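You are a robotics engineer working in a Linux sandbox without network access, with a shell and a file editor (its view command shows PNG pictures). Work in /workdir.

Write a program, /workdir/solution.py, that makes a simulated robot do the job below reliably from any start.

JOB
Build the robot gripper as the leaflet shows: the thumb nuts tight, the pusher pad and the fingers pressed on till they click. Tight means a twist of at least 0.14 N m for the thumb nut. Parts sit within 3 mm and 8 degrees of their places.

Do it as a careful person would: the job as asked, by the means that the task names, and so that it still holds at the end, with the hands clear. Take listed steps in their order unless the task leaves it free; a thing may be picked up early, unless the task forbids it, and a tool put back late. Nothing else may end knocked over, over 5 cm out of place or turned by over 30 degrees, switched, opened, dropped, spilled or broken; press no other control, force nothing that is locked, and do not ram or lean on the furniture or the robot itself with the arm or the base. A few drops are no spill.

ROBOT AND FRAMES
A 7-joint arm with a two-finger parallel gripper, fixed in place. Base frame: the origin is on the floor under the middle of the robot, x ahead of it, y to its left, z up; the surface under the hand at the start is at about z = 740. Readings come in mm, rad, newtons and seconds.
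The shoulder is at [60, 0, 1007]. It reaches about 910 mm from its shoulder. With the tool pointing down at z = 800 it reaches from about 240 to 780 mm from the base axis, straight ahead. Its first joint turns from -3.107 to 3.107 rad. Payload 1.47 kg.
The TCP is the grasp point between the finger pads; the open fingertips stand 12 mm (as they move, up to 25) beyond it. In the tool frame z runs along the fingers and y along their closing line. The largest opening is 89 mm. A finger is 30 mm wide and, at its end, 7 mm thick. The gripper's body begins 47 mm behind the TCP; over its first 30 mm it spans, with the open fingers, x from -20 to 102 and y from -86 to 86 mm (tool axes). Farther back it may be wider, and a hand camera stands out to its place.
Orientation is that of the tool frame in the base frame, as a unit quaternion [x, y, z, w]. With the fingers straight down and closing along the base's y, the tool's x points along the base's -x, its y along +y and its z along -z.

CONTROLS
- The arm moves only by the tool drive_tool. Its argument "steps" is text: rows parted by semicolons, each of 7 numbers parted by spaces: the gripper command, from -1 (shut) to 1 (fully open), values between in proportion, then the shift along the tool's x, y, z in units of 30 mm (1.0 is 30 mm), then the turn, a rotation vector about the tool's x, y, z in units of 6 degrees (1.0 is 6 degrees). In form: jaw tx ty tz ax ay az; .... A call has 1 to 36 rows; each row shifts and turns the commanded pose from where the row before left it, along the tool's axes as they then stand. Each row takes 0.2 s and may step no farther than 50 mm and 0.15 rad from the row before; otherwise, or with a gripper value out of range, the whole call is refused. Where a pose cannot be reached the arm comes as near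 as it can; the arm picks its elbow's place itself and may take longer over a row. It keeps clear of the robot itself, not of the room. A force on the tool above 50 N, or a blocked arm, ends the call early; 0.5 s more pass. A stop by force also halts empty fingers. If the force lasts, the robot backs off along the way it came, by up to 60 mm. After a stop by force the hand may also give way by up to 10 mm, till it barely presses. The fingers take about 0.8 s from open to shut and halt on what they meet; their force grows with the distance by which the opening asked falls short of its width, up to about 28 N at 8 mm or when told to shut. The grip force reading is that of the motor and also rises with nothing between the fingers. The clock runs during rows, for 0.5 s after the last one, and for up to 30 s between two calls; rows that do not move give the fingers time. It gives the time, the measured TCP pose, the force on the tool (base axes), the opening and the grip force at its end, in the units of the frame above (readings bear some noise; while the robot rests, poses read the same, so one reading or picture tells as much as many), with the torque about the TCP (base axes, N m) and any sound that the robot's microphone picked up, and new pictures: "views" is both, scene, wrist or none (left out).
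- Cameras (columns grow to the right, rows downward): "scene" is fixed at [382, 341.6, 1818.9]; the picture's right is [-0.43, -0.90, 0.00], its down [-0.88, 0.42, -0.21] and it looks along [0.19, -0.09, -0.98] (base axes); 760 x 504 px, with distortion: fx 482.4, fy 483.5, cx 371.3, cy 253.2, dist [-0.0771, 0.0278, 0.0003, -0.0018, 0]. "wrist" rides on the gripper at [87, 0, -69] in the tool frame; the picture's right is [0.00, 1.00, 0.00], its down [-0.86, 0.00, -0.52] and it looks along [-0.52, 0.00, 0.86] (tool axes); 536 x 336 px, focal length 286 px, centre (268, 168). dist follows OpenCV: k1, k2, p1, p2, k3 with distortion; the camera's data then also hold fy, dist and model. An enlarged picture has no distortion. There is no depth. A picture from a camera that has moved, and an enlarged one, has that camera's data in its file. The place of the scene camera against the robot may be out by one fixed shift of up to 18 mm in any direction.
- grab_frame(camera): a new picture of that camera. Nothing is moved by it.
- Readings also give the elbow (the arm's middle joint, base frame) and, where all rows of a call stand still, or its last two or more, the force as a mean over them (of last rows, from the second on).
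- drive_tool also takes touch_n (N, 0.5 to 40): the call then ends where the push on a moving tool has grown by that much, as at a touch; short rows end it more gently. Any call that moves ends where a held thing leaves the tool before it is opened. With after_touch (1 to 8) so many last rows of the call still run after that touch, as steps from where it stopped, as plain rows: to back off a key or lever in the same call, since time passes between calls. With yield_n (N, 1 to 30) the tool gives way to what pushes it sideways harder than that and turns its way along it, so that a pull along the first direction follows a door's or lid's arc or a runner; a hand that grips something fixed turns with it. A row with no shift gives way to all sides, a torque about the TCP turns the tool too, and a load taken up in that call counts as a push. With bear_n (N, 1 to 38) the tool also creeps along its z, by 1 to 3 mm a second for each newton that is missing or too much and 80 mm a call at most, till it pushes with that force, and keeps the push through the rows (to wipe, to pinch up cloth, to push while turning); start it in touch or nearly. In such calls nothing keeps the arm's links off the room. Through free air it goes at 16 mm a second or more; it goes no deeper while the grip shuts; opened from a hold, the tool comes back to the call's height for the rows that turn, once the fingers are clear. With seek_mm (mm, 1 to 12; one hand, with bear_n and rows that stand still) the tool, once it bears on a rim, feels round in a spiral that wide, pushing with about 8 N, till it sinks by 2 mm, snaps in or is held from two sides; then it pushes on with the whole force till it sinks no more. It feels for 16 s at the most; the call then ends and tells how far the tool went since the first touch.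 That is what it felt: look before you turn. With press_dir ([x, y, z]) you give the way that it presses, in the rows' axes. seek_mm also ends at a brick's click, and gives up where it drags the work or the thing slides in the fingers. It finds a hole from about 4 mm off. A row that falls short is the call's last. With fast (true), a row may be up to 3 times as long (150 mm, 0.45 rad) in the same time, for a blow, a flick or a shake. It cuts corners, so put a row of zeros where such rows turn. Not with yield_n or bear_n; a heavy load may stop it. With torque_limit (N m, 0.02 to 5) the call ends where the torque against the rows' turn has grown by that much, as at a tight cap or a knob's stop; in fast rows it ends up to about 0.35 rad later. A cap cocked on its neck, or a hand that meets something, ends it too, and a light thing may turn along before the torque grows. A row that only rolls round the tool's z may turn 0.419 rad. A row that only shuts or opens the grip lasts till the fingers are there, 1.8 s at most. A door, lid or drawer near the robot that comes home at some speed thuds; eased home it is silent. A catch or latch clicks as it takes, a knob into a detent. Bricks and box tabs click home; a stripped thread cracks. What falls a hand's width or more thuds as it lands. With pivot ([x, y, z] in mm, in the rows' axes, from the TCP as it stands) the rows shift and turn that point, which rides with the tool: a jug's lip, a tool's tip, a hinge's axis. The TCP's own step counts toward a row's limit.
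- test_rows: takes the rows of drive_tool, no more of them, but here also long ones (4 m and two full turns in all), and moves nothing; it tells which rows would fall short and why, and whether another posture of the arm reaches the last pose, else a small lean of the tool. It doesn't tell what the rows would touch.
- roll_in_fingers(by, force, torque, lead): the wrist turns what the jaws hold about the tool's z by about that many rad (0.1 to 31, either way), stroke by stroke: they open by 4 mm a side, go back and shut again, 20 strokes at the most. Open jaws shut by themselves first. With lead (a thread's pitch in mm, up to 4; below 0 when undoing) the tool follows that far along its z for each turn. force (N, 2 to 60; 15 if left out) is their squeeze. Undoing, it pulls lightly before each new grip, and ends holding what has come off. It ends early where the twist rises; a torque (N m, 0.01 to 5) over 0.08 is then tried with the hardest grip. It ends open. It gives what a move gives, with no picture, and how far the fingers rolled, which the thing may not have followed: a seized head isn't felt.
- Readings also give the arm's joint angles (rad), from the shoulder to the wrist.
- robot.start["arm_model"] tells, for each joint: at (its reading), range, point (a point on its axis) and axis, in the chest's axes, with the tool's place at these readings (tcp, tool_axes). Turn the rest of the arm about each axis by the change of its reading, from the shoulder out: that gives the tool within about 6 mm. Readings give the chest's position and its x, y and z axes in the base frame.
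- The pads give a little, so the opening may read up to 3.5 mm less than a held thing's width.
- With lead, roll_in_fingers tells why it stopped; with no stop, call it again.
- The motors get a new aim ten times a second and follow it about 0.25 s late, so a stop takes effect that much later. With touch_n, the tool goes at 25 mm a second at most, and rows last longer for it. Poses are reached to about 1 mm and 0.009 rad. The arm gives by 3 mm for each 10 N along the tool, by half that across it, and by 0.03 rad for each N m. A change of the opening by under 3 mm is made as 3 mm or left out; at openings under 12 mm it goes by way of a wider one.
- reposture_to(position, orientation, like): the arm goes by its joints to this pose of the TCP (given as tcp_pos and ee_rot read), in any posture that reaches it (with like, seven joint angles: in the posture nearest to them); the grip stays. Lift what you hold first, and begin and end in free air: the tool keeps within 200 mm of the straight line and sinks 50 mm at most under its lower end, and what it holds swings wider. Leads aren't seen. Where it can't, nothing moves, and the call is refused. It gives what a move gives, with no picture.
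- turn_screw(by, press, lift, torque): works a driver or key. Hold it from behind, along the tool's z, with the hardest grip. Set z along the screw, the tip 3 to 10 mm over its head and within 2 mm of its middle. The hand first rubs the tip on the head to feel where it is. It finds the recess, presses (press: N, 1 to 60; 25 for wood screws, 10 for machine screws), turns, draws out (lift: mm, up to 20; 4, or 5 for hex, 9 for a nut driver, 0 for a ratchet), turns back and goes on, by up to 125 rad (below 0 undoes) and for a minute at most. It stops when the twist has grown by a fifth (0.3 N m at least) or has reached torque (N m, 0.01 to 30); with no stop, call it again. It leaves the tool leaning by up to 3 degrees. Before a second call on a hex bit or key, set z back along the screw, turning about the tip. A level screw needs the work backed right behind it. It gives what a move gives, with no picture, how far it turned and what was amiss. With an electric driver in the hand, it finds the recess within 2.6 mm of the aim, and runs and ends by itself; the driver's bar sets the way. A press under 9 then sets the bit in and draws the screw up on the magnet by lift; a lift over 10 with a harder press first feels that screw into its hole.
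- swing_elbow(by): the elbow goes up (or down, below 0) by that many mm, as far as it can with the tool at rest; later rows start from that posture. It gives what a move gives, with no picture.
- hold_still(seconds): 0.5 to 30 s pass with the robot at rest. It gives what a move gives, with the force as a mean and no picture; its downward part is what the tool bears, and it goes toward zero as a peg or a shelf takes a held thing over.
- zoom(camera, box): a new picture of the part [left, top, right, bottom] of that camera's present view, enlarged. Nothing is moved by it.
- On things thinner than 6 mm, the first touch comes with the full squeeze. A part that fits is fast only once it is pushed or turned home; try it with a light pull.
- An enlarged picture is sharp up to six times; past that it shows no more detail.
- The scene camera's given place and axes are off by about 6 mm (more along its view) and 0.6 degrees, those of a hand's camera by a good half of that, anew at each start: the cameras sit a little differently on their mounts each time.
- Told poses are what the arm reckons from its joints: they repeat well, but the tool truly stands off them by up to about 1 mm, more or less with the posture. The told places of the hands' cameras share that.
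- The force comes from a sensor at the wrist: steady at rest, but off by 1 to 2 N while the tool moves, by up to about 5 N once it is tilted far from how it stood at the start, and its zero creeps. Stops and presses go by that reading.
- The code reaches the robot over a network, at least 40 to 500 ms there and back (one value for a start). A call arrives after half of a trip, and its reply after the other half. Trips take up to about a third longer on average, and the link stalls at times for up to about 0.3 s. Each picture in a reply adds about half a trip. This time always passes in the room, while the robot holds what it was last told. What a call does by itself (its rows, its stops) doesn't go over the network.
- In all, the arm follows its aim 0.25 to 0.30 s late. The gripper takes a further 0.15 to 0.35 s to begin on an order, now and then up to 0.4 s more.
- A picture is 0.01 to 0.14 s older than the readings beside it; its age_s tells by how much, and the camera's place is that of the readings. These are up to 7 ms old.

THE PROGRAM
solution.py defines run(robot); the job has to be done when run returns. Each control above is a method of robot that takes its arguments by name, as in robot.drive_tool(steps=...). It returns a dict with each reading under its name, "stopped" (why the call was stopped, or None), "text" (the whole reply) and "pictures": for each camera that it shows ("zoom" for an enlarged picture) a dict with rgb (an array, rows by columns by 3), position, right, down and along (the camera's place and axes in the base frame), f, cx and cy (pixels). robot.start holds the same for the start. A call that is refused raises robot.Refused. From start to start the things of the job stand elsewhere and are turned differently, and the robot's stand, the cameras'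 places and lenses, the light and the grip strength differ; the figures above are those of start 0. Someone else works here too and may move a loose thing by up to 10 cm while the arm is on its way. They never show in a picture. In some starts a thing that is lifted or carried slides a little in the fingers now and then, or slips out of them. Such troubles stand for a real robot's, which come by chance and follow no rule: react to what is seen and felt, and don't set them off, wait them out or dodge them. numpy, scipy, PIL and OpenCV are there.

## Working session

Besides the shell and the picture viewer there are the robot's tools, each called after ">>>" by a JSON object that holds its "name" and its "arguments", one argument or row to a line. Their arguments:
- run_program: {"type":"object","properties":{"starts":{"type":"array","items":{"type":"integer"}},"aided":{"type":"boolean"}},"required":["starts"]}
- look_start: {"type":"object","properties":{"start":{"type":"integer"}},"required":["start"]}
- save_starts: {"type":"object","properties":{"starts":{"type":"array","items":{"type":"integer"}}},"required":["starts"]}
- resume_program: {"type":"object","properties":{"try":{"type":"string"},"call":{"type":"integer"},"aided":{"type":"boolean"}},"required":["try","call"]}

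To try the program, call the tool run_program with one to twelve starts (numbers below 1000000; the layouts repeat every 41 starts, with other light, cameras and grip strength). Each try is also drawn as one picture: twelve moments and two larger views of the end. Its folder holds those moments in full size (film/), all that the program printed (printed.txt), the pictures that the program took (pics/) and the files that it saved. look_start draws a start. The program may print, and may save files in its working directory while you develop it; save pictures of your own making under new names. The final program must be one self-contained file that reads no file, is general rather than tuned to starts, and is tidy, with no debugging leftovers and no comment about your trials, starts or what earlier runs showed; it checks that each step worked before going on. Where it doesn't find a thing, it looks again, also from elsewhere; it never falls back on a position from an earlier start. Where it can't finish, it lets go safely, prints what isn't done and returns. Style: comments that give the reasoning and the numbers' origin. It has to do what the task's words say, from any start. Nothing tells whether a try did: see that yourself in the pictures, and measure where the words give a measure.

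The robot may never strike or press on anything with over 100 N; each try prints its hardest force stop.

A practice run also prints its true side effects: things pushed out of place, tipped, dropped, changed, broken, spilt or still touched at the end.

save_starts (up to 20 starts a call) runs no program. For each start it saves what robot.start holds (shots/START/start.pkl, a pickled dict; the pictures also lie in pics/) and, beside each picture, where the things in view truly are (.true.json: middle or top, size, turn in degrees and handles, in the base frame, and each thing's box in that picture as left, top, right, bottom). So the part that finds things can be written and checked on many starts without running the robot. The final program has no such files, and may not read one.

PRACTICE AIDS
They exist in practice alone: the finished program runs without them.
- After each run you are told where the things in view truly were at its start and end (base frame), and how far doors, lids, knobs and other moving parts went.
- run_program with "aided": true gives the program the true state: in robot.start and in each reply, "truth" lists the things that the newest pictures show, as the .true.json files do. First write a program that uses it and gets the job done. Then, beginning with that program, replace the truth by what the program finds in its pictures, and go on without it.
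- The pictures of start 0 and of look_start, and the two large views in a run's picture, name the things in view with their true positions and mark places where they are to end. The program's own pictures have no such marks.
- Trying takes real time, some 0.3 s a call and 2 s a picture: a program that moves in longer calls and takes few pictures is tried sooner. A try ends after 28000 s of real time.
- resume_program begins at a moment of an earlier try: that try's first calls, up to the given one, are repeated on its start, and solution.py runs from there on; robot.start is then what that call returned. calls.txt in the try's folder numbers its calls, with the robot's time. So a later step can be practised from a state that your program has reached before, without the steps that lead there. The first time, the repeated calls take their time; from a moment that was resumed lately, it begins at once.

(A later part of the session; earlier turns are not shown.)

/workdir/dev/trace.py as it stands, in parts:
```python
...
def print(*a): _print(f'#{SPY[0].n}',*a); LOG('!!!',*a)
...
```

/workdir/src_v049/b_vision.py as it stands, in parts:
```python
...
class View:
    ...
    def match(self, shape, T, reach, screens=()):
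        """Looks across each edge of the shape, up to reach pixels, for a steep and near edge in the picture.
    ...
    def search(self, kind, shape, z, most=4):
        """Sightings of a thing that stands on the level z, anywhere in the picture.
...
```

>>> {"name": "run_program", "arguments": {
  "starts": [82,85,89,94,103,106]
}}

```text
start 82: the program ran to its end; ended at 2422 s after 1026 calls; force stops 0; side effects: none; picture: runs/051_start82/film.png
truly, at the start (base frame, mm): gripper body middle [655.0, 87.0, 780.0], turned -36.0 degrees; red spring middle [754.0, 341.0, 777.0], turned -86.0 degrees; piston middle [674.0, 336.0, 796.0], turned -86.0 degrees; base jaw middle [558.0, 509.0, 779.0], turned -86.0 degrees; grip sleeve middle [635.0, -133.0, 770.0], turned -95.0 degrees; base jaw middle [563.0, 424.0, 779.0], turned -86.0 degrees; grip sleeve middle [628.0, -218.0, 770.0], turned -95.0 degrees; base jaw middle [569.0, 339.0, 779.0], turned -86.0 degrees; grip sleeve middle [621.0, -303.0, 770.0], turned -95.0 degrees; gripper cover middle [695.0, 478.0, 770.0], turned -86.0 degrees; gripper finger middle [555.0, -127.0, 778.0], turned -95.0 degrees; thumb nut middle [715.0, -140.0, 767.0], turned -95.0 degrees; gripper finger middle [548.0, -211.0, 778.0], turned -95.0 degrees; thumb nut middle [707.0, -225.0, 767.0], turned -95.0 degrees; gripper finger middle [541.0, -296.0, 778.0], turned -95.0 degrees; thumb nut middle [700.0, -309.0, 767.0], turned -95.0 degrees
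truly, at the end (base frame, mm): gripper body middle [655.0, 87.0, 780.0], turned -36.0 degrees; base jaw middle [669.0, 54.0, 807.0], turned -66.0 degrees; grip sleeve middle [632.0, -53.0, 750.0], turned -76.0 degrees; base jaw middle [619.0, 91.0, 807.0], turned 174.0 degrees; grip sleeve middle [621.0, 90.0, 844.0], turned -72.0 degrees; base jaw middle [676.0, 116.0, 807.0], turned 53.0 degrees; grip sleeve middle [668.0, 55.0, 844.0], turned -156.0 degrees; gripper cover middle [655.0, 87.0, 814.0], turned -156.0 degrees; gripper finger middle [572.0, -62.0, 758.0], turned -126.0 degrees; thumb nut middle [700.0, 82.0, 825.0], turned -88.0 degrees; gripper finger middle [614.0, 91.0, 837.0], turned 174.0 degrees; thumb nut middle [637.0, 128.0, 825.0], turned -134.0 degrees; gripper finger middle [671.0, 49.0, 837.0], turned -66.0 degrees; thumb nut middle [628.0, 51.0, 825.0], turned 20.0 degrees; pusher pad middle [655.0, 87.0, 837.0], turned -119.0 degrees; robot gripper leaflet middle [955.0, 181.0, 873.0], turned -95.0 degrees
#54 Setback: the piston slipped out of the fingers.
#107 Setback: the fingers didn't get the jaw.
#144 Setback: the jaw slipped out of the fingers.
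#199 Setback: the jaw slipped out of the fingers.
#432 Setback: the thumb nut slipped out of the fingers.
#493 Setback: the pusher pad slipped out of the fingers.
#536 Setback: the fingers didn't get the pusher pad.
#680 Setback: the finger slipped out of the fingers.
#881 DEADEND no finger was found within reach
#887 Setback: the sleeve slipped out of the fingers.
#957 Setback: the sleeve slipped out of the fingers.
#1025 The gripper is built.

start 85: the program ran to its end; ended at 649 s after 274 calls; force stops 0; side effects: none; picture: runs/051_start85/film.png
truly, at the start (base frame, mm): gripper body middle [487.0, 59.0, 780.0], turned -135.0 degrees; red spring middle [647.0, 324.0, 777.0], turned -72.0 degrees; piston middle [570.0, 300.0, 796.0], turned -72.0 degrees; base jaw middle [416.0, 440.0, 779.0], turned -72.0 degrees; grip sleeve middle [542.0, -173.0, 770.0], turned -99.0 degrees; base jaw middle [441.0, 359.0, 779.0], turned -72.0 degrees; grip sleeve middle [529.0, -257.0, 770.0], turned -99.0 degrees; base jaw middle [467.0, 278.0, 779.0], turned -72.0 degrees; grip sleeve middle [517.0, -341.0, 770.0], turned -99.0 degrees; gripper cover middle [557.0, 442.0, 770.0], turned -72.0 degrees; gripper finger middle [463.0, -161.0, 778.0], turned -99.0 degrees; thumb nut middle [621.0, -184.0, 767.0], turned -99.0 degrees; gripper finger middle [450.0, -245.0, 778.0], turned -99.0 degrees; thumb nut middle [608.0, -269.0, 767.0], turned -99.0 degrees; gripper finger middle [438.0, -329.0, 778.0], turned -99.0 degrees; thumb nut middle [596.0, -353.0, 767.0], turned -99.0 degrees
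truly, at the end (base frame, mm): gripper body middle [487.0, 59.0, 780.0], turned -135.0 degrees; piston middle [488.0, 59.0, 802.0], turned -147.0 degrees; base jaw middle [453.0, 50.0, 807.0], turned -165.0 degrees; grip sleeve middle [542.0, -173.0, 770.0], turned -99.0 degrees; base jaw middle [497.0, 94.0, 807.0], turned 75.0 degrees; grip sleeve middle [529.0, -257.0, 770.0], turned -99.0 degrees; base jaw middle [513.0, 34.0, 807.0], turned -45.0 degrees; grip sleeve middle [517.0, -341.0, 770.0], turned -99.0 degrees; gripper cover middle [500.0, 316.0, 784.0], turned -87.0 degrees; gripper finger middle [463.0, -161.0, 778.0], turned -99.0 degrees; thumb nut middle [621.0, -184.0, 767.0], turned -99.0 degrees; gripper finger middle [450.0, -245.0, 778.0], turned -99.0 degrees; thumb nut middle [608.0, -269.0, 767.0], turned -99.0 degrees; gripper finger middle [438.0, -329.0, 778.0], turned -99.0 degrees; thumb nut middle [596.0, -353.0, 767.0], turned -99.0 degrees; pusher pad middle [510.0, 333.0, 768.0], turned -72.0 degrees
#85 Setback: the jaw slipped out of the fingers.
#138 Setback: the jaw slipped out of the fingers.
#195 Setback: the cover slipped out of the fingers.
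#274 DEADEND no cover was found within reach
#274 Stopped: no cover was found within reach. Not done: cover, thumb nut, thumb nut, thumb nut, pusher pad, finger, finger, finger, sleeve, sleeve, sleeve

start 89: the program ran to its end; ended at 776 s after 315 calls; force stops 0; side effects: none; picture: runs/051_start89/film.png
truly, at the start (base frame, mm): gripper body middle [511.0, -30.0, 780.0], turned -5.0 degrees; red spring middle [670.0, 187.0, 777.0], turned -100.0 degrees; piston middle [591.0, 201.0, 796.0], turned -100.0 degrees; base jaw middle [519.0, 396.0, 779.0], turned -100.0 degrees; grip sleeve middle [573.0, -247.0, 770.0], turned -102.0 degrees; base jaw middle [504.0, 312.0, 779.0], turned -100.0 degrees; grip sleeve middle [555.0, -330.0, 770.0], turned -102.0 degrees; base jaw middle [490.0, 229.0, 779.0], turned -100.0 degrees; grip sleeve middle [538.0, -413.0, 770.0], turned -102.0 degrees; gripper cover middle [645.0, 333.0, 770.0], turned -100.0 degrees; gripper finger middle [495.0, -230.0, 778.0], turned -102.0 degrees; thumb nut middle [651.0, -264.0, 767.0], turned -102.0 degrees; gripper finger middle [477.0, -313.0, 778.0], turned -102.0 degrees; thumb nut middle [634.0, -347.0, 767.0], turned -102.0 degrees; gripper finger middle [459.0, -397.0, 778.0], turned -102.0 degrees; thumb nut middle [616.0, -430.0, 767.0], turned -102.0 degrees
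truly, at the end (base frame, mm): gripper body middle [511.0, -30.0, 780.0], turned -5.0 degrees; piston middle [511.0, -31.0, 802.0], turned -42.0 degrees; base jaw middle [540.0, -51.0, 807.0], turned -35.0 degrees; grip sleeve middle [573.0, -247.0, 770.0], turned -102.0 degrees; base jaw middle [479.0, -46.0, 807.0], turned -155.0 degrees; grip sleeve middle [555.0, -330.0, 770.0], turned -102.0 degrees; base jaw middle [514.0, 5.0, 807.0], turned 85.0 degrees; grip sleeve middle [538.0, -413.0, 770.0], turned -102.0 degrees; gripper cover middle [586.0, 259.0, 780.0], turned -104.0 degrees; gripper finger middle [495.0, -230.0, 778.0], turned -102.0 degrees; thumb nut middle [651.0, -264.0, 767.0], turned -102.0 degrees; gripper finger middle [477.0, -313.0, 778.0], turned -102.0 degrees; thumb nut middle [634.0, -347.0, 767.0], turned -102.0 degrees; gripper finger middle [459.0, -397.0, 778.0], turned -102.0 degrees; thumb nut middle [616.0, -430.0, 767.0], turned -102.0 degrees; gripper parts board middle [593.0, 297.0, 755.0], turned -100.0 degrees
#53 Setback: the piston slipped out of the fingers.
#122 Setback: the jaw slipped out of the fingers.
#175 Setback: the jaw slipped out of the fingers.
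#234 Setback: the cover slipped out of the fingers.
#315 DEADEND no cover was found within reach
#315 Stopped: no cover was found within reach. Not done: cover, thumb nut, thumb nut, thumb nut, pusher pad, finger, finger, finger, sleeve, sleeve, sleeve

start 94: the program ran to its end; ended at 1905 s after 868 calls; force stops 0; side effects: none; picture: runs/051_start94/film.png
truly, at the start (base frame, mm): gripper body middle [574.0, -13.0, 780.0], turned -35.0 degrees; red spring middle [755.0, 211.0, 777.0], turned -80.0 degrees; piston middle [676.0, 196.0, 796.0], turned -80.0 degrees; base jaw middle [540.0, 354.0, 779.0], turned -80.0 degrees; grip sleeve middle [560.0, -243.0, 770.0], turned -88.0 degrees; base jaw middle [556.0, 271.0, 779.0], turned -80.0 degrees; grip sleeve middle [562.0, -328.0, 770.0], turned -88.0 degrees; base jaw middle [571.0, 187.0, 779.0], turned -80.0 degrees; grip sleeve middle [565.0, -413.0, 770.0], turned -88.0 degrees; gripper cover middle [680.0, 340.0, 770.0], turned -80.0 degrees; gripper finger middle [480.0, -245.0, 778.0], turned -88.0 degrees; thumb nut middle [640.0, -240.0, 767.0], turned -88.0 degrees; gripper finger middle [482.0, -330.0, 778.0], turned -88.0 degrees; thumb nut middle [642.0, -325.0, 767.0], turned -88.0 degrees; gripper finger middle [485.0, -415.0, 778.0], turned -88.0 degrees; thumb nut middle [645.0, -410.0, 767.0], turned -88.0 degrees
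truly, at the end (base frame, mm): gripper body middle [574.0, -13.0, 780.0], turned -35.0 degrees; base jaw middle [538.0, -10.0, 807.0], turned 175.0 degrees; grip sleeve middle [526.0, -173.0, 750.0], turned 53.0 degrees; base jaw middle [594.0, 17.0, 807.0], turned 55.0 degrees; grip sleeve middle [587.0, -42.0, 844.0], turned -112.0 degrees; base jaw middle [588.0, -44.0, 807.0], turned -65.0 degrees; grip sleeve middle [593.0, 16.0, 844.0], turned 23.0 degrees; gripper cover middle [574.0, -12.0, 814.0], turned -155.0 degrees; gripper finger middle [591.0, -49.0, 837.0], turned -65.0 degrees; thumb nut middle [555.0, 28.0, 825.0], turned -133.0 degrees; gripper finger middle [597.0, 21.0, 837.0], turned 55.0 degrees; thumb nut middle [548.0, -50.0, 825.0], turned -12.0 degrees; gripper finger middle [533.0, -9.0, 837.0], turned 176.0 degrees; thumb nut middle [619.0, -16.0, 825.0], turned -71.0 degrees; pusher pad middle [574.0, -12.0, 837.0], turned -167.0 degrees; gripper parts board middle [644.0, 287.0, 755.0], turned -80.0 degrees
#55 Setback: the piston slipped out of the fingers.
#162 Setback: the jaw slipped out of the fingers.
#215 Setback: the jaw slipped out of the fingers.
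#324 Setback: the thumb nut slipped out of the fingers.
#436 Setback: the finger slipped out of the fingers.
#512 Setback: the finger slipped out of the fingers.
#588 Setback: the sleeve slipped out of the fingers.
#642 Setback: the sleeve slipped out of the fingers.
#702 Setback: a fallen sleeve had to be stood up.
#868 DEADEND no sleeve was found within reach
#868 The gripper is built.

start 103: the program ran to its end; ended at 321 s after 184 calls; force stops 0; side effects: none; picture: runs/051_start103/film.png
truly, at the start (base frame, mm): gripper body middle [578.0, 152.0, 780.0], turned 138.0 degrees; red spring middle [690.0, 381.0, 777.0], turned -78.0 degrees; piston middle [612.0, 365.0, 796.0], turned -78.0 degrees; base jaw middle [472.0, 519.0, 779.0], turned -78.0 degrees; grip sleeve middle [569.0, -73.0, 770.0], turned -80.0 degrees; base jaw middle [490.0, 436.0, 779.0], turned -78.0 degrees; grip sleeve middle [584.0, -156.0, 770.0], turned -80.0 degrees; base jaw middle [507.0, 353.0, 779.0], turned -78.0 degrees; grip sleeve middle [600.0, -240.0, 770.0], turned -80.0 degrees; gripper cover middle [612.0, 508.0, 770.0], turned -78.0 degrees; gripper finger middle [490.0, -87.0, 778.0], turned -80.0 degrees; thumb nut middle [648.0, -58.0, 767.0], turned -80.0 degrees; gripper finger middle [506.0, -171.0, 778.0], turned -80.0 degrees; thumb nut middle [663.0, -142.0, 767.0], turned -80.0 degrees; gripper finger middle [521.0, -255.0, 778.0], turned -80.0 degrees; thumb nut middle [678.0, -226.0, 767.0], turned -80.0 degrees
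truly, at the end (base frame, mm): gripper body middle [578.0, 152.0, 780.0], turned 138.0 degrees; red spring middle [661.0, 355.0, 770.0], turned -46.0 degrees; piston middle [611.0, 365.0, 796.0], turned -80.0 degrees; base jaw middle [472.0, 520.0, 779.0], turned -78.0 degrees; grip sleeve middle [569.0, -73.0, 770.0], turned -80.0 degrees; base jaw middle [490.0, 436.0, 779.0], turned -78.0 degrees; grip sleeve middle [584.0, -156.0, 770.0], turned -80.0 degrees; base jaw middle [507.0, 353.0, 779.0], turned -78.0 degrees; grip sleeve middle [600.0, -240.0, 770.0], turned -80.0 degrees; gripper cover middle [612.0, 508.0, 770.0], turned -78.0 degrees; gripper finger middle [490.0, -87.0, 778.0], turned -80.0 degrees; thumb nut middle [648.0, -58.0, 767.0], turned -80.0 degrees; gripper finger middle [506.0, -171.0, 778.0], turned -80.0 degrees; thumb nut middle [663.0, -142.0, 767.0], turned -80.0 degrees; gripper finger middle [521.0, -255.0, 778.0], turned -80.0 degrees; thumb nut middle [678.0, -226.0, 767.0], turned -80.0 degrees
#37 Setback: the spring slipped out of the fingers.
#77 Setback: the fingers didn't get the fallen spring.
#184 DEADEND no spring was found within reach
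#184 Stopped: no spring was found within reach. Not done: spring, piston, jaw, jaw, jaw, cover, thumb nut, thumb nut, thumb nut, pusher pad, finger, finger, finger, sleeve, sleeve, sleeve

start 106: the program ran to its end; ended at 270 s after 162 calls; force stops 0; side effects: none; picture: runs/051_start106/film.png
truly, at the start (base frame, mm): gripper body middle [511.0, -61.0, 780.0], turned 141.0 degrees; red spring middle [686.0, 135.0, 777.0], turned -82.0 degrees; piston middle [606.0, 124.0, 796.0], turned -82.0 degrees; base jaw middle [477.0, 288.0, 779.0], turned -82.0 degrees; grip sleeve middle [567.0, -301.0, 770.0], turned -107.0 degrees; base jaw middle [489.0, 203.0, 779.0], turned -82.0 degrees; grip sleeve middle [543.0, -382.0, 770.0], turned -107.0 degrees; base jaw middle [501.0, 119.0, 779.0], turned -82.0 degrees; grip sleeve middle [518.0, -463.0, 770.0], turned -107.0 degrees; gripper cover middle [617.0, 266.0, 770.0], turned -82.0 degrees; gripper finger middle [491.0, -277.0, 778.0], turned -107.0 degrees; thumb nut middle [644.0, -324.0, 767.0], turned -107.0 degrees; gripper finger middle [466.0, -359.0, 778.0], turned -107.0 degrees; thumb nut middle [619.0, -405.0, 767.0], turned -107.0 degrees; gripper finger middle [442.0, -440.0, 778.0], turned -107.0 degrees; thumb nut middle [595.0, -487.0, 767.0], turned -107.0 degrees
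truly, at the end (base frame, mm): gripper body middle [511.0, -61.0, 780.0], turned 141.0 degrees; red spring middle [578.0, -1.0, 750.0], turned -113.0 degrees; piston middle [606.0, 124.0, 796.0], turned -82.0 degrees; base jaw middle [477.0, 288.0, 779.0], turned -82.0 degrees; grip sleeve middle [567.0, -301.0, 770.0], turned -107.0 degrees; base jaw middle [489.0, 203.0, 779.0], turned -82.0 degrees; grip sleeve middle [543.0, -382.0, 770.0], turned -107.0 degrees; base jaw middle [501.0, 119.0, 779.0], turned -82.0 degrees; grip sleeve middle [518.0, -463.0, 770.0], turned -107.0 degrees; gripper cover middle [617.0, 266.0, 770.0], turned -82.0 degrees; gripper finger middle [491.0, -277.0, 778.0], turned -107.0 degrees; thumb nut middle [644.0, -324.0, 767.0], turned -107.0 degrees; gripper finger middle [466.0, -359.0, 778.0], turned -107.0 degrees; thumb nut middle [619.0, -405.0, 767.0], turned -107.0 degrees; gripper finger middle [442.0, -440.0, 778.0], turned -107.0 degrees; thumb nut middle [595.0, -487.0, 767.0], turned -107.0 degrees
#37 Setback: the spring slipped out of the fingers.
#162 DEADEND no spring was found within reach
#162 Stopped: no spring was found within reach. Not done: spring, piston, jaw, jaw, jaw, cover, thumb nut, thumb nut, thumb nut, pusher pad, finger, finger, finger, sleeve, sleeve, sleeve
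```

```bash
cd /workdir && python3 - <<'E'
import cv2,numpy as np
ims=[]
for s in (82,85,89,94,103,106):
    im=cv2.imread(f'runs/051_start{s}/film.png')[600:1000,0:640]; cv2.putText(im,str(s),(4,20),0,.7,(0,255,255),2); ims.append(im)
cv2.imwrite('/tmp/m.png',np.vstack([np.hstack(ims[i:i+2]) for i in range(0,6,2)]))
E
for s in 82 94 103 106; do echo "## $s"; awk '/DROP/{buf=""} {buf=buf"\n"$0} /DEADEND/{print buf; exit}' runs/051_start$s/trace.txt | grep -v '^  #' | cut -c1-130 | head -34; done; grep -h END runs/05[01]*/trace.txt | grep real
```

```text
## 82

DROP finger f=0.34
!!! Setback: the finger slipped out of the fingers.
=== retry at call 680
  v138 body sup=0.66 at=[654.03  85.91 739.86] yaw=173.4 d=[ 0.13  0.52 -0.3   0.    0.    0.04] px/mm=2.0
  v139 finger sup=0.12 at=[612.68  89.99 818.27] yaw=177.0 d=[0.65 0.69 0.42 0.   0.   3.57] px/mm=5.3
stray finger [ 554. -126.] U=0.00 
stray finger [567. -52.] U=0.79 3@-0 0.55 | 3@-0 0.49 | 1@-0 0.48
  v140 fallen finger sup=0.55 at=[579.78 -68.01 739.86] yaw=-36.8 d=[ 0.  0.  0.  0. -0. -0.] px/mm=3.2
stray finger [862. 261.] U=0.14 3@20 0.50 | 3@20 0.48 | 4@0 0.35
  v141 fallen finger sup=0.50 at=[875.46 266.16 760.14] yaw=85.6 d=[-0.  0.  0.  0. -0.  0.] px/mm=3.2
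STAND finger 3 [875.46 266.16 760.16] 86
stray finger [888. 166.] U=0.00 1@20 0.51 | 4@20 0.46 | 2@20 0.42
  v142 fallen finger sup=0.51 at=[867.42 153.42 760.12] yaw=-94.5 d=[ 0.  0.  0. -0.  0. -0.] px/mm=3.1
STAND finger 1 [867.42 153.42 760.16] -94
stray finger [869. 212.] U=0.15 1@0 0.30 | 3@20 0.28 | 1@20 0.17
  v143 fallen finger sup=0.30 at=[878.12 230.31 740.22] yaw=-93.6 d=[ 0. -0.  0.  0.  0. -0.] px/mm=3.1
stray finger [851. 159.] U=0.21 3@20 0.44 | 4@20 0.46 | 2@20 0.43
  v144 fallen finger sup=0.44 at=[867.32 153.43 760.12] yaw=-94.8 d=[ 0.  0.  0.  0. -0.  0.] px/mm=3.2
stray finger [846.  48.] U=0.00 1@0 0.36
  v145 fallen finger sup=0.36 at=[866.62  23.65 740.15] yaw=169.8 d=[-0. -0.  0. -0. -0.  0.] px/mm=3.1
stray finger [918.  93.] U=0.00 3@0 0.41 | 2@20 0.33
  v146 fallen finger sup=0.41 at=[903.65  62.6  740.01] yaw=171.5 d=[-0.  0.  0.  0.  0. -0.] px/mm=2.9
  v147 finger sup=0.17 at=[572.48 -66.88 760.16] yaw=-112.4 d=[-6.84  3.24  0.    0.    0.   13.92] px/mm=4.3
  v148 finger sup=0.13 at=[569.61 -63.45 760.16] yaw=47.9 d=[ 7.91  1.1   0.    0.    0.   -5.78] px/mm=4.3
  v149 finger sup=0.73 at=[ 547.26 -211.03  760.16] yaw=-95.3 d=[ 0.38 -0.88 -0.    0.    0.   -0.46] px/mm=4.3
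  v150 finger sup=0.46 at=[ 547.27 -210.97  760.16] yaw=84.7 d=[-0.32  0.88 -0.    0.    0.   -0.45] px/mm=4.3
  plan wrist=108 lean=0 clutter=0.00
  v151 finger sup=0.59 at=[612.98  90.99 869.15] yaw=173.6 d=[ 0.01 -0.04 -0.05 -0.   -0.01  0.  ] px/mm=4.3
  held moved [-0.01 -0.04  0.05] [ 0.   -0.01 -0.  ]
  v152 body sup=0.69 at=[654.11  86.06 739.69] yaw=173.3 d=[-0.06 -0.16 -0.47  0.    0.   -0.09] px/mm=1.9
  v153 jaw sup=0.77 at=[618.39  90.08 787.65] yaw=173.5 d=[ 0.04  0.16 -0.04  0.    0.    0.22] px/mm=4.5
  v154 finger sup=0.75 at=[613.82  90.7  820.05] yaw=173.3 d=[-0.39 -0.1   2.4   0.    0.   -0.26] px/mm=5.2
  v155 finger sup=0.73 at=[613.93  90.89 819.  ] yaw=173.2 d=[-0.47 -0.3   1.35  0.    0.   -0.36] px/mm=5.3
## 94

DROP sleeve f=0.46
!!! Setback: the sleeve slipped out of the fingers.
=== retry at call 642
  v142 body sup=0.57 at=[573.96 -12.5  741.2 ] yaw=-64.3 d=[0.04 0.68 0.51 0.   0.   0.14] px/mm=2.3
  v143 sleeve sup=0.08 at=[593.64  11.81 835.8 ] yaw=55.7 d=[-2.73 -2.55  0.5   0.    0.   -0.  ] px/mm=9.0
stray sleeve [ 564. -413.] U=0.00 
stray sleeve [ 562. -328.] U=0.00 
stray sleeve [ 559. -243.] U=0.00 0@21 0.47
  v144 fallen sleeve sup=0.47 at=[ 560.52 -207.29  760.71] yaw=91.8 d=[-0. -0.  0.  0. -0.  0.] px/mm=4.1
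stray sleeve [ 529. -165.] U=0.23 0@1 0.78 | 0@21 0.67
  v145 fallen sleeve sup=0.78 at=[ 530.64 -182.41  740.75] yaw=109.9 d=[ 0.  0.  0. -0. -0.  0.] px/mm=3.9
STAND sleeve 0 [ 530.64 -182.41  740.69] 110
  v146 fallen sleeve sup=0.84 at=[ 530.97 -182.33  740.69] yaw=109.8 d=[-0.04 -0.34  0.    0.    0.   -0.02] px/mm=5.9
  v147 sleeve sup=0.29 at=[ 530.35 -180.36  740.69] yaw=109.9 d=[ 2.02 -0.42  0.    0.    0.    0.  ] px/mm=5.9
!!! Setback: a fallen sleeve had to be stood up.
=== retry at call 702
  v148 body sup=0.55 at=[573.66 -12.42 741.22] yaw=-64.5 d=[-0.2  -0.24  0.53  0.    0.   -0.18] px/mm=2.3
  v149 sleeve sup=0.06 at=[593.36  12.04 835.62] yaw=55.5 d=[-2.59 -2.38  0.3   0.    0.   -0.  ] px/mm=9.0
stray sleeve [ 531. -182.] U=0.00 0@21 0.47 | 0@1 0.47
  v150 fallen sleeve sup=0.47 at=[ 513.07 -208.66  760.7 ] yaw=92.1 d=[ 0.  0.  0. -0.  0. -0.] px/mm=4.3
stray sleeve [ 564. -413.] U=0.00 
stray sleeve [ 562. -328.] U=0.00 
stray sleeve [ 559. -243.] U=0.00 
stray sleeve [526. 146.] U=0.19 0@1 0.62 | 0@21 0.58
  v151 fallen sleeve sup=0.62 at=[547.73 146.9  740.66] yaw=-169.3 d=[ 0.  0.  0.  0. -0. -0.] px/mm=4.0
STAND sleeve 0 [547.73 146.9  740.69] -169
  v152 fallen sleeve sup=0.18 at=[545.17 144.53 740.69] yaw=11.2 d=[-2.95 -1.85  0.    0.    0.    0.57] px/mm=5.9
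  v153 sleeve sup=0.10 at=[547.11 145.3  740.69] yaw=10.7 d=[-0.91 -1.46  0.    0.    0.   -0.  ] px/mm=5.9
STAND sleeve 0 [556.73 149.67 760.69] 101
  v154 fallen sleeve sup=0.19 at=[548.29 146.76 760.69] yaw=-79.5 d=[ 1.3  -8.84  0.    0.    0.   -0.15] px/mm=5.9
  v155 sleeve sup=0.10 at=[549.38 145.83 760.69] yaw=-79.4 d=[ 2.42 -7.94  0.    0.    0.   -0.  ] px/mm=5.9
stray sleeve [ 570. -286.] U=0.00 
  v156 sleeve sup=0.35 at=[ 534.01 -177.47  760.69] yaw=-0.0 d=[8.04 0.77 0.   0.   0.   0.  ] px/mm=4.4
## 103

DROP spring f=0.09
!!! Setback: the spring slipped out of the fingers.
=== retry at call 37
  v006 body sup=0.90 at=[578.85 150.73 741.23] yaw=108.0 d=[-0.15 -0.04  0.06  0.    0.   -0.05] px/mm=2.1
  v007 spring sup=0.13 at=[582.19 150.15 764.  ] yaw=108.0 d=[-1.58 -2.99 -1.23  0.    0.    0.  ] px/mm=7.1
stray spring [691. 381.] U=0.00 
stray spring [666. 358.] U=0.25 0@1 0.72 | 0@21 0.53
  v008 fallen spring sup=0.72 at=[663.03 355.09 741.32] yaw=46.5 d=[ 0. -0.  0.  0. -0. -0.] px/mm=3.2
STAND spring 0 [663.03 355.09 741.17] 47
  v009 fallen spring sup=0.25 at=[663.52 354.03 741.17] yaw=-137.0 d=[ 0.43  1.08  0.    0.    0.   -3.57] px/mm=5.1
  v010 spring sup=0.33 at=[657.77 349.61 741.17] yaw=-133.5 d=[ 7.6  -0.05  0.    0.    0.   -0.  ] px/mm=5.1
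STAND spring 0 [662.66 354.45 761.17] 46
  v011 fallen spring sup=0.61 at=[661.91 353.38 761.17] yaw=-135.2 d=[ 1.29  0.21  0.    0.    0.   -1.44] px/mm=5.0
  v012 spring sup=0.30 at=[656.86 349.15 761.17] yaw=-133.8 d=[ 7.84 -0.52  0.    0.    0.   -0.  ] px/mm=5.0
!!! Setback: the fingers didn't get the fallen spring.
=== retry at call 77
  v013 body sup=0.89 at=[578.38 150.84 741.07] yaw=108.0 d=[ 0.26  0.41 -0.11  0.    0.   -0.  ] px/mm=2.1
  v014 spring sup=0.09 at=[581.86 150.18 764.16] yaw=108.0 d=[-1.71 -3.11 -0.9   0.    0.   -0.  ] px/mm=7.1
stray spring [662. 353.] U=0.42 0@1 0.70 | 0@21 0.51
  v015 fallen spring sup=0.70 at=[663.04 355.1  741.3 ] yaw=46.9 d=[ 0.  0.  0.  0. -0.  0.] px/mm=3.3
STAND spring 0 [663.04 355.1  741.17] 47
  v016 fallen spring sup=0.27 at=[666.22 361.34 741.17] yaw=-134.8 d=[-6.73 -1.94  0.    0.    0.   -1.73] px/mm=5.1
  v017 spring sup=0.38 at=[669.46 361.18 741.17] yaw=-133.1 d=[-8.83  0.53  0.    0.    0.    0.  ] px/mm=5.1
STAND spring 0 [661.18 345.75 761.17] 134
  v018 fallen spring sup=0.24 at=[659.7  346.97 761.17] yaw=130.6 d=[ 1.9   0.23  0.    0.    0.   -3.24] px/mm=5.0
  v019 spring sup=0.17 at=[659.45 352.68 761.17] yaw=133.8 d=[ 6.19 -3.56  0.    0.    0.   -0.  ] px/mm=5.0
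stray spring [691. 381.] U=0.00 0@1 0.50 | 0@21 0.44
  v020 fallen spring sup=0.50 at=[671.04 346.52 741.37] yaw=-132.7 d=[-0.  0.  0. -0. -0. -0.] px/mm=3.6
STAND spring 0 [671.04 346.52 741.17] -133
  v021 fallen spring sup=0.17 at=[668.49 354.8  741.17] yaw=-118.4 d=[-4.36 -7.48  0.    0.    0.   14.29] px/mm=5.0
  v022 spring sup=0.19 at=[660.2  345.99 741.17] yaw=-132.7 d=[ 7.75 -7.6   0.    0.    0.    0.  ] px/mm=5.0
  v023 spring sup=0.21 at=[654.58 349.59 761.17] yaw=-0.0 d=[ 2.15 -8.1   0.    0.    0.    0.  ] px/mm=4.4
  v024 spring sup=0.23 at=[670.74 356.24 741.17] yaw=-0.0 d=[ 0.46 -5.1   0.    0.    0.    0.  ] px/mm=4.2
## 106

DROP spring f=0.29
!!! Setback: the spring slipped out of the fingers.
=== retry at call 37
  v006 body sup=0.92 at=[511.27 -61.96 741.43] yaw=110.8 d=[-0.21 -0.34  0.28  0.    0.    0.01] px/mm=2.2
  v007 spring sup=0.19 at=[509.81 -65.98 762.58] yaw=110.8 d=[-3.24  2.79 -2.85  0.    0.    0.  ] px/mm=7.0
stray spring [685. 134.] U=0.00 
stray spring [582.  -5.] U=0.33 0@21 0.55 | 0@1 0.45
  v008 fallen spring sup=0.55 at=[569.66  -4.66 761.25] yaw=-127.2 d=[ 0.  0. -0. -0.  0. -0.] px/mm=3.4
STAND spring 0 [569.66  -4.66 761.16] -127
  v009 fallen spring sup=0.08 at=[565.88  -9.5  761.16] yaw=-127.2 d=[ 6.14 -0.08  0.    0.    0.    0.03] px/mm=5.1
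  v010 spring sup=0.12 at=[572.63  -1.17 761.16] yaw=-127.2 d=[-4.57  0.26  0.    0.    0.   -0.  ] px/mm=5.1
  v011 spring sup=0.03 at=[584.14  18.65 761.16] yaw=-0.0 d=[-0.86  3.97  0.    0.    0.    0.  ] px/mm=4.4
  v012 spring sup=0.28 at=[582.67  -3.4  761.16] yaw=-0.0 d=[7.51 2.71 0.   0.   0.   0.  ] px/mm=4.4
  v013 spring sup=0.22 at=[476.02 289.22 761.16] yaw=-0.0 d=[ 0.35 -1.32  0.    0.    0.    0.  ] px/mm=4.4
  v014 spring sup=0.17 at=[502.   107.14 741.16] yaw=-0.0 d=[5.34 2.03 0.   0.   0.   0.  ] px/mm=4.2
  v015 spring sup=0.10 at=[479.32 268.97 741.16] yaw=-0.0 d=[ 3.39 -2.16  0.    0.    0.    0.  ] px/mm=4.2
  v016 spring sup=0.26 at=[578.31  -6.33 741.16] yaw=-0.0 d=[ 7.9  -7.78  0.    0.    0.    0.  ] px/mm=4.2
  v017 spring sup=0.15 at=[475.74 289.45 741.16] yaw=-0.0 d=[-5.98  3.7   0.    0.    0.    0.  ] px/mm=4.2
  v018 spring sup=0.13 at=[501.6  102.32 761.16] yaw=-0.0 d=[ 0.71 -6.63  0.    0.    0.    0.  ] px/mm=4.4
  v019 spring sup=0.31 at=[486.86 205.56 761.16] yaw=-0.0 d=[ 0.84 -3.07  0.    0.    0.    0.  ] px/mm=4.4
  v020 spring sup=0.04 at=[570.17 -26.26 761.16] yaw=-0.0 d=[-2.41 -8.83  0.    0.    0.    0.  ] px/mm=4.4
  v021 spring sup=0.11 at=[478.39 269.8  761.16] yaw=-0.0 d=[ 1.09 -7.8   0.    0.    0.    0.  ] px/mm=4.4
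  v022 spring sup=0.34 at=[575.85   1.51 761.16] yaw=-0.0 d=[ 6.94 -2.79  0.    0.    0.    0.  ] px/mm=4.4
  v023 spring sup=0.25 at=[582.77  -3.96 741.16] yaw=-0.0 d=[-1.86 -0.97  0.    0.    0.    0.  ] px/mm=4.2
  v024 spring sup=0.19 at=[478.85 274.59 741.16] yaw=-0.0 d=[ 3.11 -3.88  0.    0.    0.    0.  ] px/mm=4.2
  v025 spring sup=0.21 at=[574.38  -1.9  741.16] yaw=-0.0 d=[ 7.62 -8.23  0.    0.    0.    0.  ] px/mm=4.2
  v026 spring sup=0.21 at=[584.99  -1.42 761.16] yaw=-0.0 d=[ 1.93 -7.7   0.    0.    0.    0.  ] px/mm=4.4
  v027 spring sup=0.31 at=[ 642.82 -325.49  761.16] yaw=-0.0 d=[1.17 1.38 0.   0.   0.   0.  ] px/mm=4.4
  v028 spring sup=0.28 at=[487.02 204.87 761.16] yaw=-0.0 d=[-1.24 -7.76  0.    0.    0.    0.  ] px/mm=4.4
  v029 spring sup=0.22 at=[ 643.1  -325.72  741.16] yaw=-0.0 d=[-1.78 -2.3   0.    0.    0.    0.  ] px/mm=4.2
  v030 spring sup=0.28 at=[574.02   4.92 741.16] yaw=-0.0 d=[ 2.16 -1.88  0.    0.    0.    0.  ] px/mm=4.2
  v031 spring sup=0.20 at=[ 618.55 -406.88  741.16] yaw=-0.0 d=[-1.02 -2.13  0.    0.    0.    0.  ] px/mm=4.2
  v032 spring sup=0.14 at=[488.57 206.63 741.16] yaw=-0.0 d=[2.78 8.2  0.   0.   0.   0.  ] px/mm=4.2
END real 2590
END real 2359
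END real 3360
END real 2462
END real 409
END real 334
END real 3681
END real 1020
END real 1183
END real 2908
```

View /tmp/m.png

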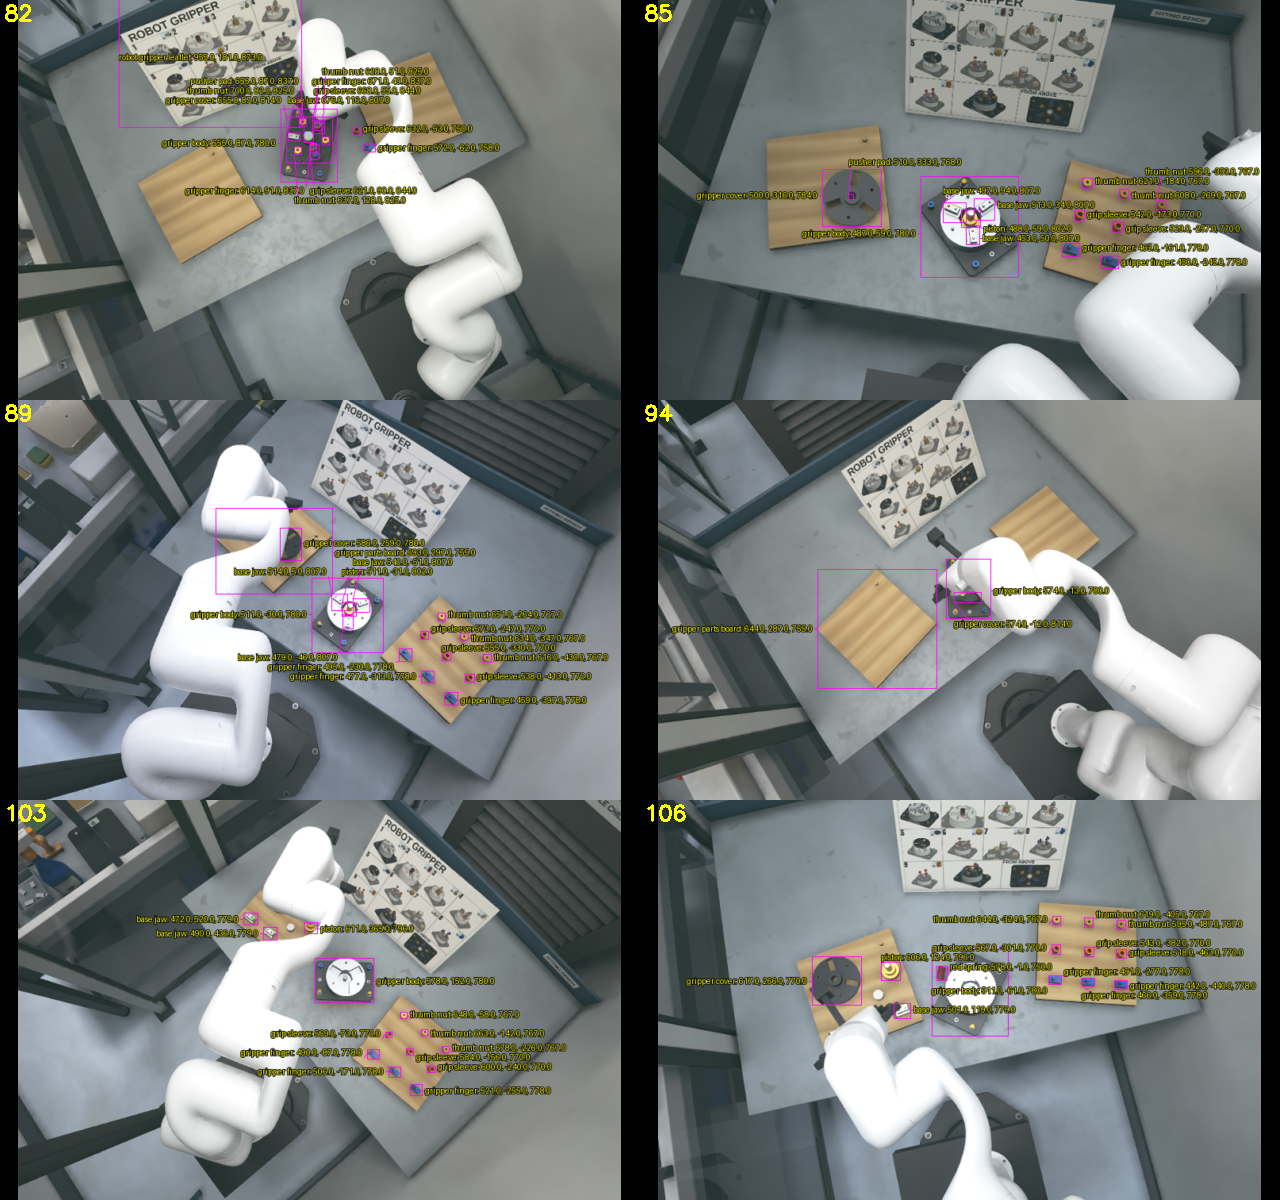

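```bash
cd /workdir && python3 - <<'E'
import cv2,numpy as np
L=[(94,146),(94,150),(94,156),(103,8),(103,11),(106,8),(106,26),(82,140),(82,147)]
ims=[cv2.resize(cv2.imread(f'runs/051_start{s}/v{n:03d}.jpg'),(536,336)) for s,n in L]
cv2.imwrite('/tmp/m.png',np.vstack([np.hstack(ims[i:i+3]) for i in range(0,9,3)]))
E
grep -A6 'v012 spring' runs/051_start103/trace.txt | cut -c1-200; grep -B12 "didn't get the pusher" runs/051_start82/trace.txt | cut -c1-170;  grep -B8 "didn't get the jaw" runs/051_start82/trace.txt | cut -c1-170; grep -B14 "didn't get the fallen" runs/050_start24/trace.txt | cut -c1-170
```

```text
  v012 spring sup=0.30 at=[656.86 349.15 761.17] yaw=-133.8 d=[ 7.84 -0.52  0.    0.    0.   -0.  ] px/mm=5.0
  #76 drive 9 {'touch_n': 5} t=138 p=[653.5 345.1 812.8] F=[0.7 0.  1.3] w=29.2 M=-0.04 G=0.0 stopped in row 6: TOUCH 
  #77 drive 4  t=140 p=[640.3 332.6 857.4] F=[-0.4 -0.2  0.1] w=29.2 M=-0.02 G=0.0  
!!! Setback: the fingers didn't get the fallen spring.
=== retry at call 77
  #78 drive 27  t=146 p=[578.4 151.4 881.7] F=[-0.4  0.  -0.1] w=60.0 M=-0.01 G=0.0  
  v013 body sup=0.89 at=[578.38 150.84 741.07] yaw=108.0 d=[ 0.26  0.41 -0.11  0.    0.   -0.  ] px/mm=2.1
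  #527 drive 8  t=1391 p=[ 591.7  183.  1065.7] F=[1.7 2.  1.3] w=88.8 M=-0.06 G=0.2  
stray pusher pad [646. 202.] U=0.84 1@-0 0.69 | 0@0 0.60 | 1@20 0.45
  v106 fallen pusher pad sup=0.69 at=[655.06 205.45 739.54] yaw=0.0 d=[ 0.  0.  0. -0. -0. -0.] px/mm=4.1
  #529 drive 3  t=1395 p=[ 607.8  177.2 1065. ] F=[1.5 1.8 1.3] w=88.8 M=-0.06 G=0.1  
  v107 pusher pad sup=0.34 at=[656.41 204.63 760.16] yaw=-0.0 d=[-6.17  8.89  0.    0.    0.    0.  ] px/mm=4.3
  #531 drive 5  t=1397 p=[ 704.5  150.6 1065.2] F=[1.6 1.7 1.5] w=88.8 M=-0.06 G=0.0  
  v108 pusher pad sup=0.40 at=[888.55 197.97 760.16] yaw=-0.0 d=[1.51 4.62 0.   0.   0.   0.  ] px/mm=4.6
  #533 drive 11  t=1402 p=[833.7 186.2 844.4] F=[2.  2.1 2.3] w=35.1 M=-0.15 G=0.0  
  v109 pusher pad sup=0.40 at=[887.64 195.77 760.16] yaw=-0.0 d=[-0.91 -2.2   0.    0.    0.    0.  ] px/mm=4.3
  plan wrist=-0 lean=40 clutter=0.29
  #535 drive 10 {'touch_n': 5} t=1404 p=[857.5 189.3 815.2] F=[2.  1.9 2.4] w=35.1 M=-0.12 G=0.1 stopped in row 5: TOUCH 
  #536 drive 4  t=1406 p=[832.8 183.  844.6] F=[2.  1.9 2.4] w=35.1 M=-0.14 G=0.0  
!!! Setback: the fingers didn't get the pusher pad.
  #102 drive 18  t=236 p=[568.9 334.7 873.3] F=[-0.2 -0.2  0.5] w=23.3 M=0.01 G=0.1  
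  v018 jaw sup=0.84 at=[568.16 338.44 760.16] yaw=-86.7 d=[ 1.47 -0.24  0.    0.    0.    0.05] px/mm=3.7
  v019 jaw sup=0.71 at=[568.73 328.46 760.16] yaw=93.3 d=[-1.46  0.23  0.    0.    0.    0.02] px/mm=3.7
  plan wrist=60 lean=0 clutter=0.00
  #104 drive 11 {'touch_n': 5} t=240 p=[568.9 333.3 802.9] F=[-0.1  0.   0.6] w=23.3 M=0.01 G=0.1  
  #105 drive 1  t=241 p=[568.9 333.3 803. ] F=[0.  0.  0.7] w=0.0 M=0.0 G=21.0  
  #106 drive 1  t=243 p=[568.9 333.3 803.1] F=[0.  0.  0.6] w=22.9 M=0.01 G=0.0  
  #107 drive 4  t=244 p=[567.8 333.8 873.2] F=[0.  0.  0.4] w=22.9 M=0.0 G=0.0  
!!! Setback: the fingers didn't get the jaw.
  #404 drive 5  t=1048 p=[ 573.4 -371.2 1065.2] F=[ 0.9 -0.3 -0.5] w=88.9 M=0.0 G=0.0  
stray thumb nut [ 620. -404.] U=0.00 
  #406 drive 5  t=1051 p=[ 593.9 -295.1 1065.2] F=[ 1.   0.  -0.5] w=88.9 M=0.01 G=0.1  
stray thumb nut [ 645. -323.] U=0.00 
  #408 drive 7  t=1055 p=[ 461.5 -392.  1064.5] F=[ 1.1  0.  -0.6] w=88.9 M=-0.01 G=0.0  
stray thumb nut [ 503. -433.] U=0.31 0@20 0.58 | 0@1 0.61 | 1@20 0.38
  v060 fallen thumb nut sup=0.58 at=[ 503.83 -433.4   760.14] yaw=-119.6 d=[-0.  0.  0. -0.  0.  0.] px/mm=4.5
STAND thumb nut 0 [ 503.83 -433.4   760.38] -120
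  #410 repos   t=1060 p=[ 497.1 -445.4  959.2] F=[ 0.9  0.5 -0.4] w=88.9 M=0.07 G=0.0  
  #411 drive 7  t=1062 p=[ 485.3 -465.7  857. ] F=[ 1.  -0.4 -0.3] w=28.8 M=0.08 G=0.1  
  v061 fallen thumb nut sup=0.69 at=[ 503.81 -433.7   760.38] yaw=-121.0 d=[ 0.27  0.14  0.    0.    0.   -1.41] px/mm=6.0
  v062 thumb nut sup=0.46 at=[ 503.46 -434.1   760.38] yaw=-119.6 d=[ 0.8   0.03  0.    0.    0.   -0.  ] px/mm=6.0
  #413 drive 10 {'touch_n': 5} t=1067 p=[ 495.  -450.3  806.7] F=[0.9 0.1 1.1] w=28.8 M=0.08 G=0.1 stopped in row 8: TOUCH 
  #414 drive 4  t=1068 p=[ 483.9 -465.4  856.8] F=[ 0.3  0.  -0.5] w=28.8 M=0.06 G=0.1  
!!! Setback: the fingers didn't get the fallen thumb nut.
```

View /tmp/m.png

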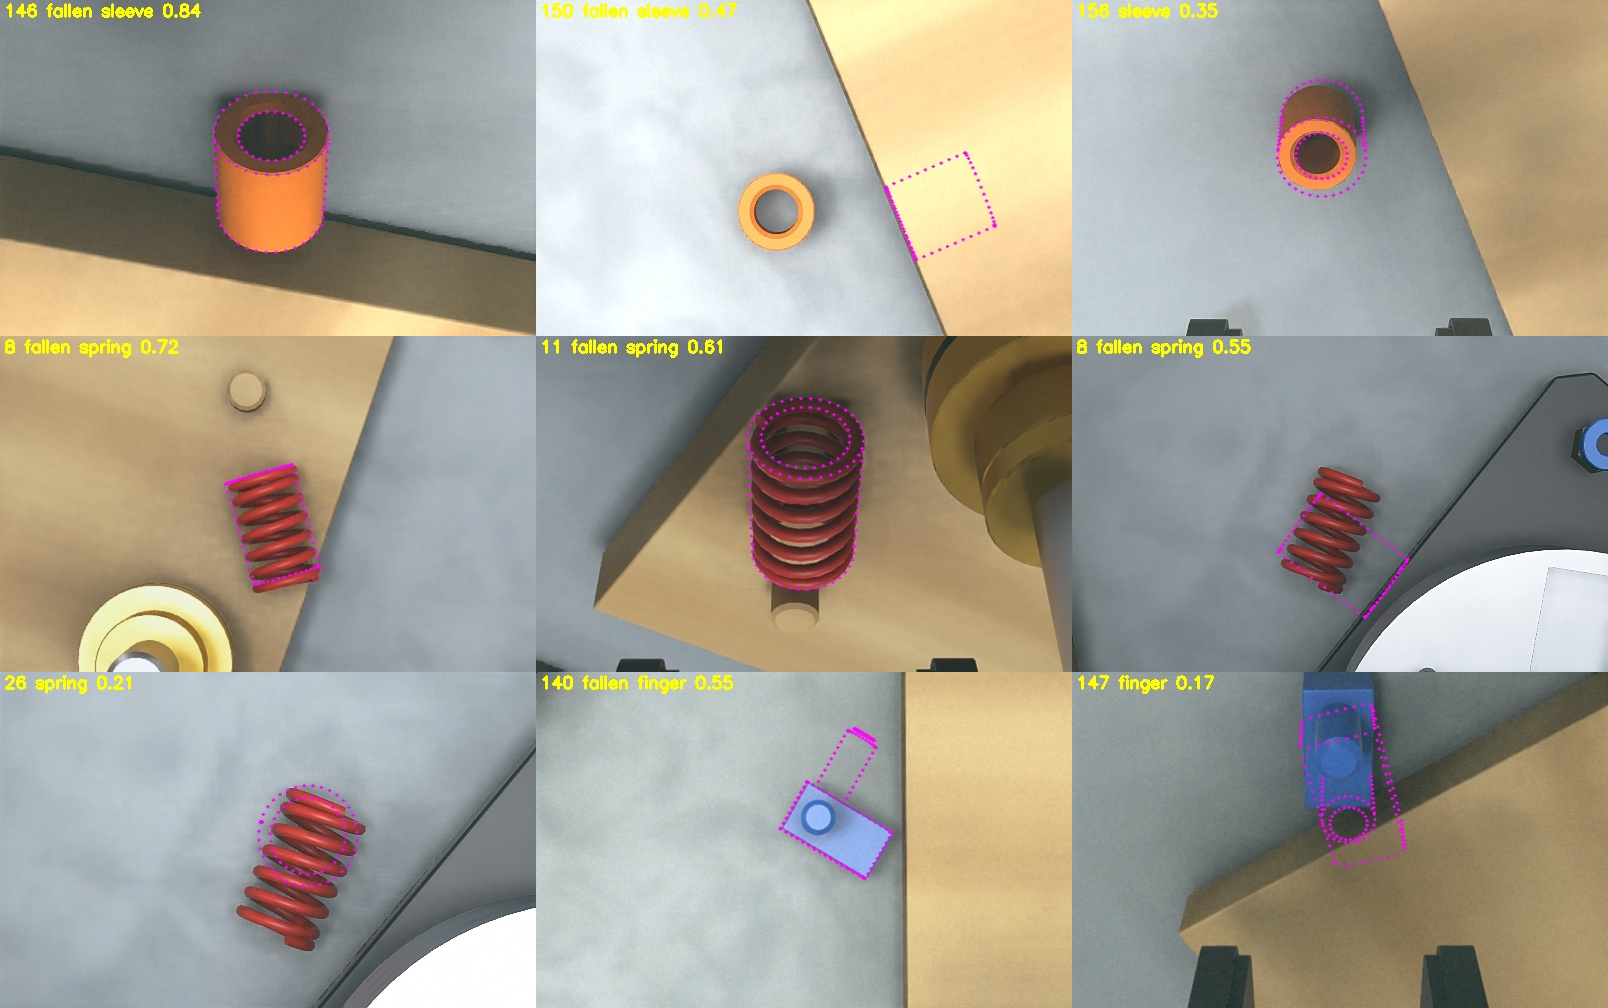

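```bash
cd /workdir && cat > /tmp/st.py <<'E'
import re,glob,numpy as np,collections
A=collections.defaultdict(list); O=collections.defaultdict(list)
for f in sorted(glob.glob('/workdir/runs/0[3-5]*/trace.txt')):
    L=open(f).read().split('\n'); 
    for i,l in enumerate(L):
        if l.startswith('  plan wrist'):
            vs=[]; j=i-1
            while L[j].startswith('  v'): vs.append(L[j]); j-=1
            if not vs: continue
            P=[re.match(r'\s+v(\d+) (.*?) sup=([\d.]+) at=\[(.*?)\].*d=\[(.*?)\]',v) for v in vs]
            b=max(P,key=lambda m:float(m[3])); ok=not any("didn't get the" in x for x in L[i:i+8])
            d=np.array(b[5].split(),float)
            A[b[2]].append((float(b[3]),np.hypot(*d[:2]),ok,f[14:-10],b[1],b[4]))
            # an overhead look just before?
            if L[j-1].startswith('  v') and 'drive' in L[j]:
                vs=[]; j-=1
                while L[j].startswith('  v'): vs.append(L[j]); j-=1
                P=[re.match(r'\s+v(\d+) (.*?) sup=([\d.]+) at=\[(.*?)\].*d=\[(.*?)\]',v) for v in vs]; P=[p for p in P if p[2]==b[2]]
                if P and re.search(r' 106\d\.',L[j]): O[b[2]].append((max(float(p[3]) for p in P),ok))
for k,v in A.items():
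    g=[x for x in v if x[2]]; s=np.array([x[0] for x in g]); d=np.array([x[1] for x in g])
    print(k,len(g),'sup',np.sort(s)[:6],'med',np.median(s),'d',np.sort(d)[-6:].round(1),'med',np.median(d).round(1))
    print('    overhead',sorted(x[0] for x in O[k] if x[1])[:10],len(O[k]))
    for x in v:
        if not x[2]: print('    BAD',x)
E
python3 /tmp/st.py
```

```text
spring 26 sup [0.52 0.55 0.59 0.6  0.6  0.65] med 0.72 d [1.5 1.6 1.6 2.1 2.1 2.2] med 0.8
    overhead [] 0
piston 29 sup [0.62 0.65 0.65 0.66 0.67 0.68] med 0.72 d [2.2 2.3 2.4 3.3 4.2 6.6] med 1.0
    overhead [0.28] 1
jaw 80 sup [0.49 0.49 0.51 0.52 0.52 0.52] med 0.81 d [2.4 2.4 2.8 3.1 3.6 3.8] med 0.8
    overhead [0.38, 0.77, 0.83] 3
    BAD (0.84, np.float64(1.489462990476769), False, '051_start82', '018', '568.16 338.44 760.16')
cover 24 sup [0.74 0.75 0.76 0.76 0.77 0.77] med 0.835 d [1.6 1.8 2.  3.7 3.8 5.6] med 0.8
    overhead [] 0
thumb nut 76 sup [0.63 0.64 0.66 0.67 0.67 0.68] med 0.8 d [3.  3.3 3.7 3.9 4.  4.2] med 0.9
    overhead [0.87, 1.0] 2
    BAD (0.8, np.float64(0.6440496875241848), False, '045_start59', '034', ' 577.46 -208.44  760.46')
pusher pad 24 sup [0.61 0.62 0.62 0.63 0.63 0.63] med 0.67 d [1.2 1.2 1.7 2.8 3.9 4.2] med 0.7
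    overhead [0.39, 0.52, 0.64, 0.75, 0.78, 0.8, 0.8, 0.81, 0.82, 0.83] 14
    BAD (0.4, np.float64(2.3807771840304586), False, '051_start82', '109', '887.64 195.77 760.16')
finger 69 sup [0.67 0.67 0.68 0.69 0.7  0.72] med 0.86 d [2.1 2.2 2.4 2.5 3.7 4.4] med 0.7
    overhead [0.84] 1
sleeve 66 sup [0.83 0.84 0.86 0.87 0.87 0.87] med 0.92 d [3.  3.3 3.3 3.4 4.2 5.4] med 1.0
    overhead [] 0
```

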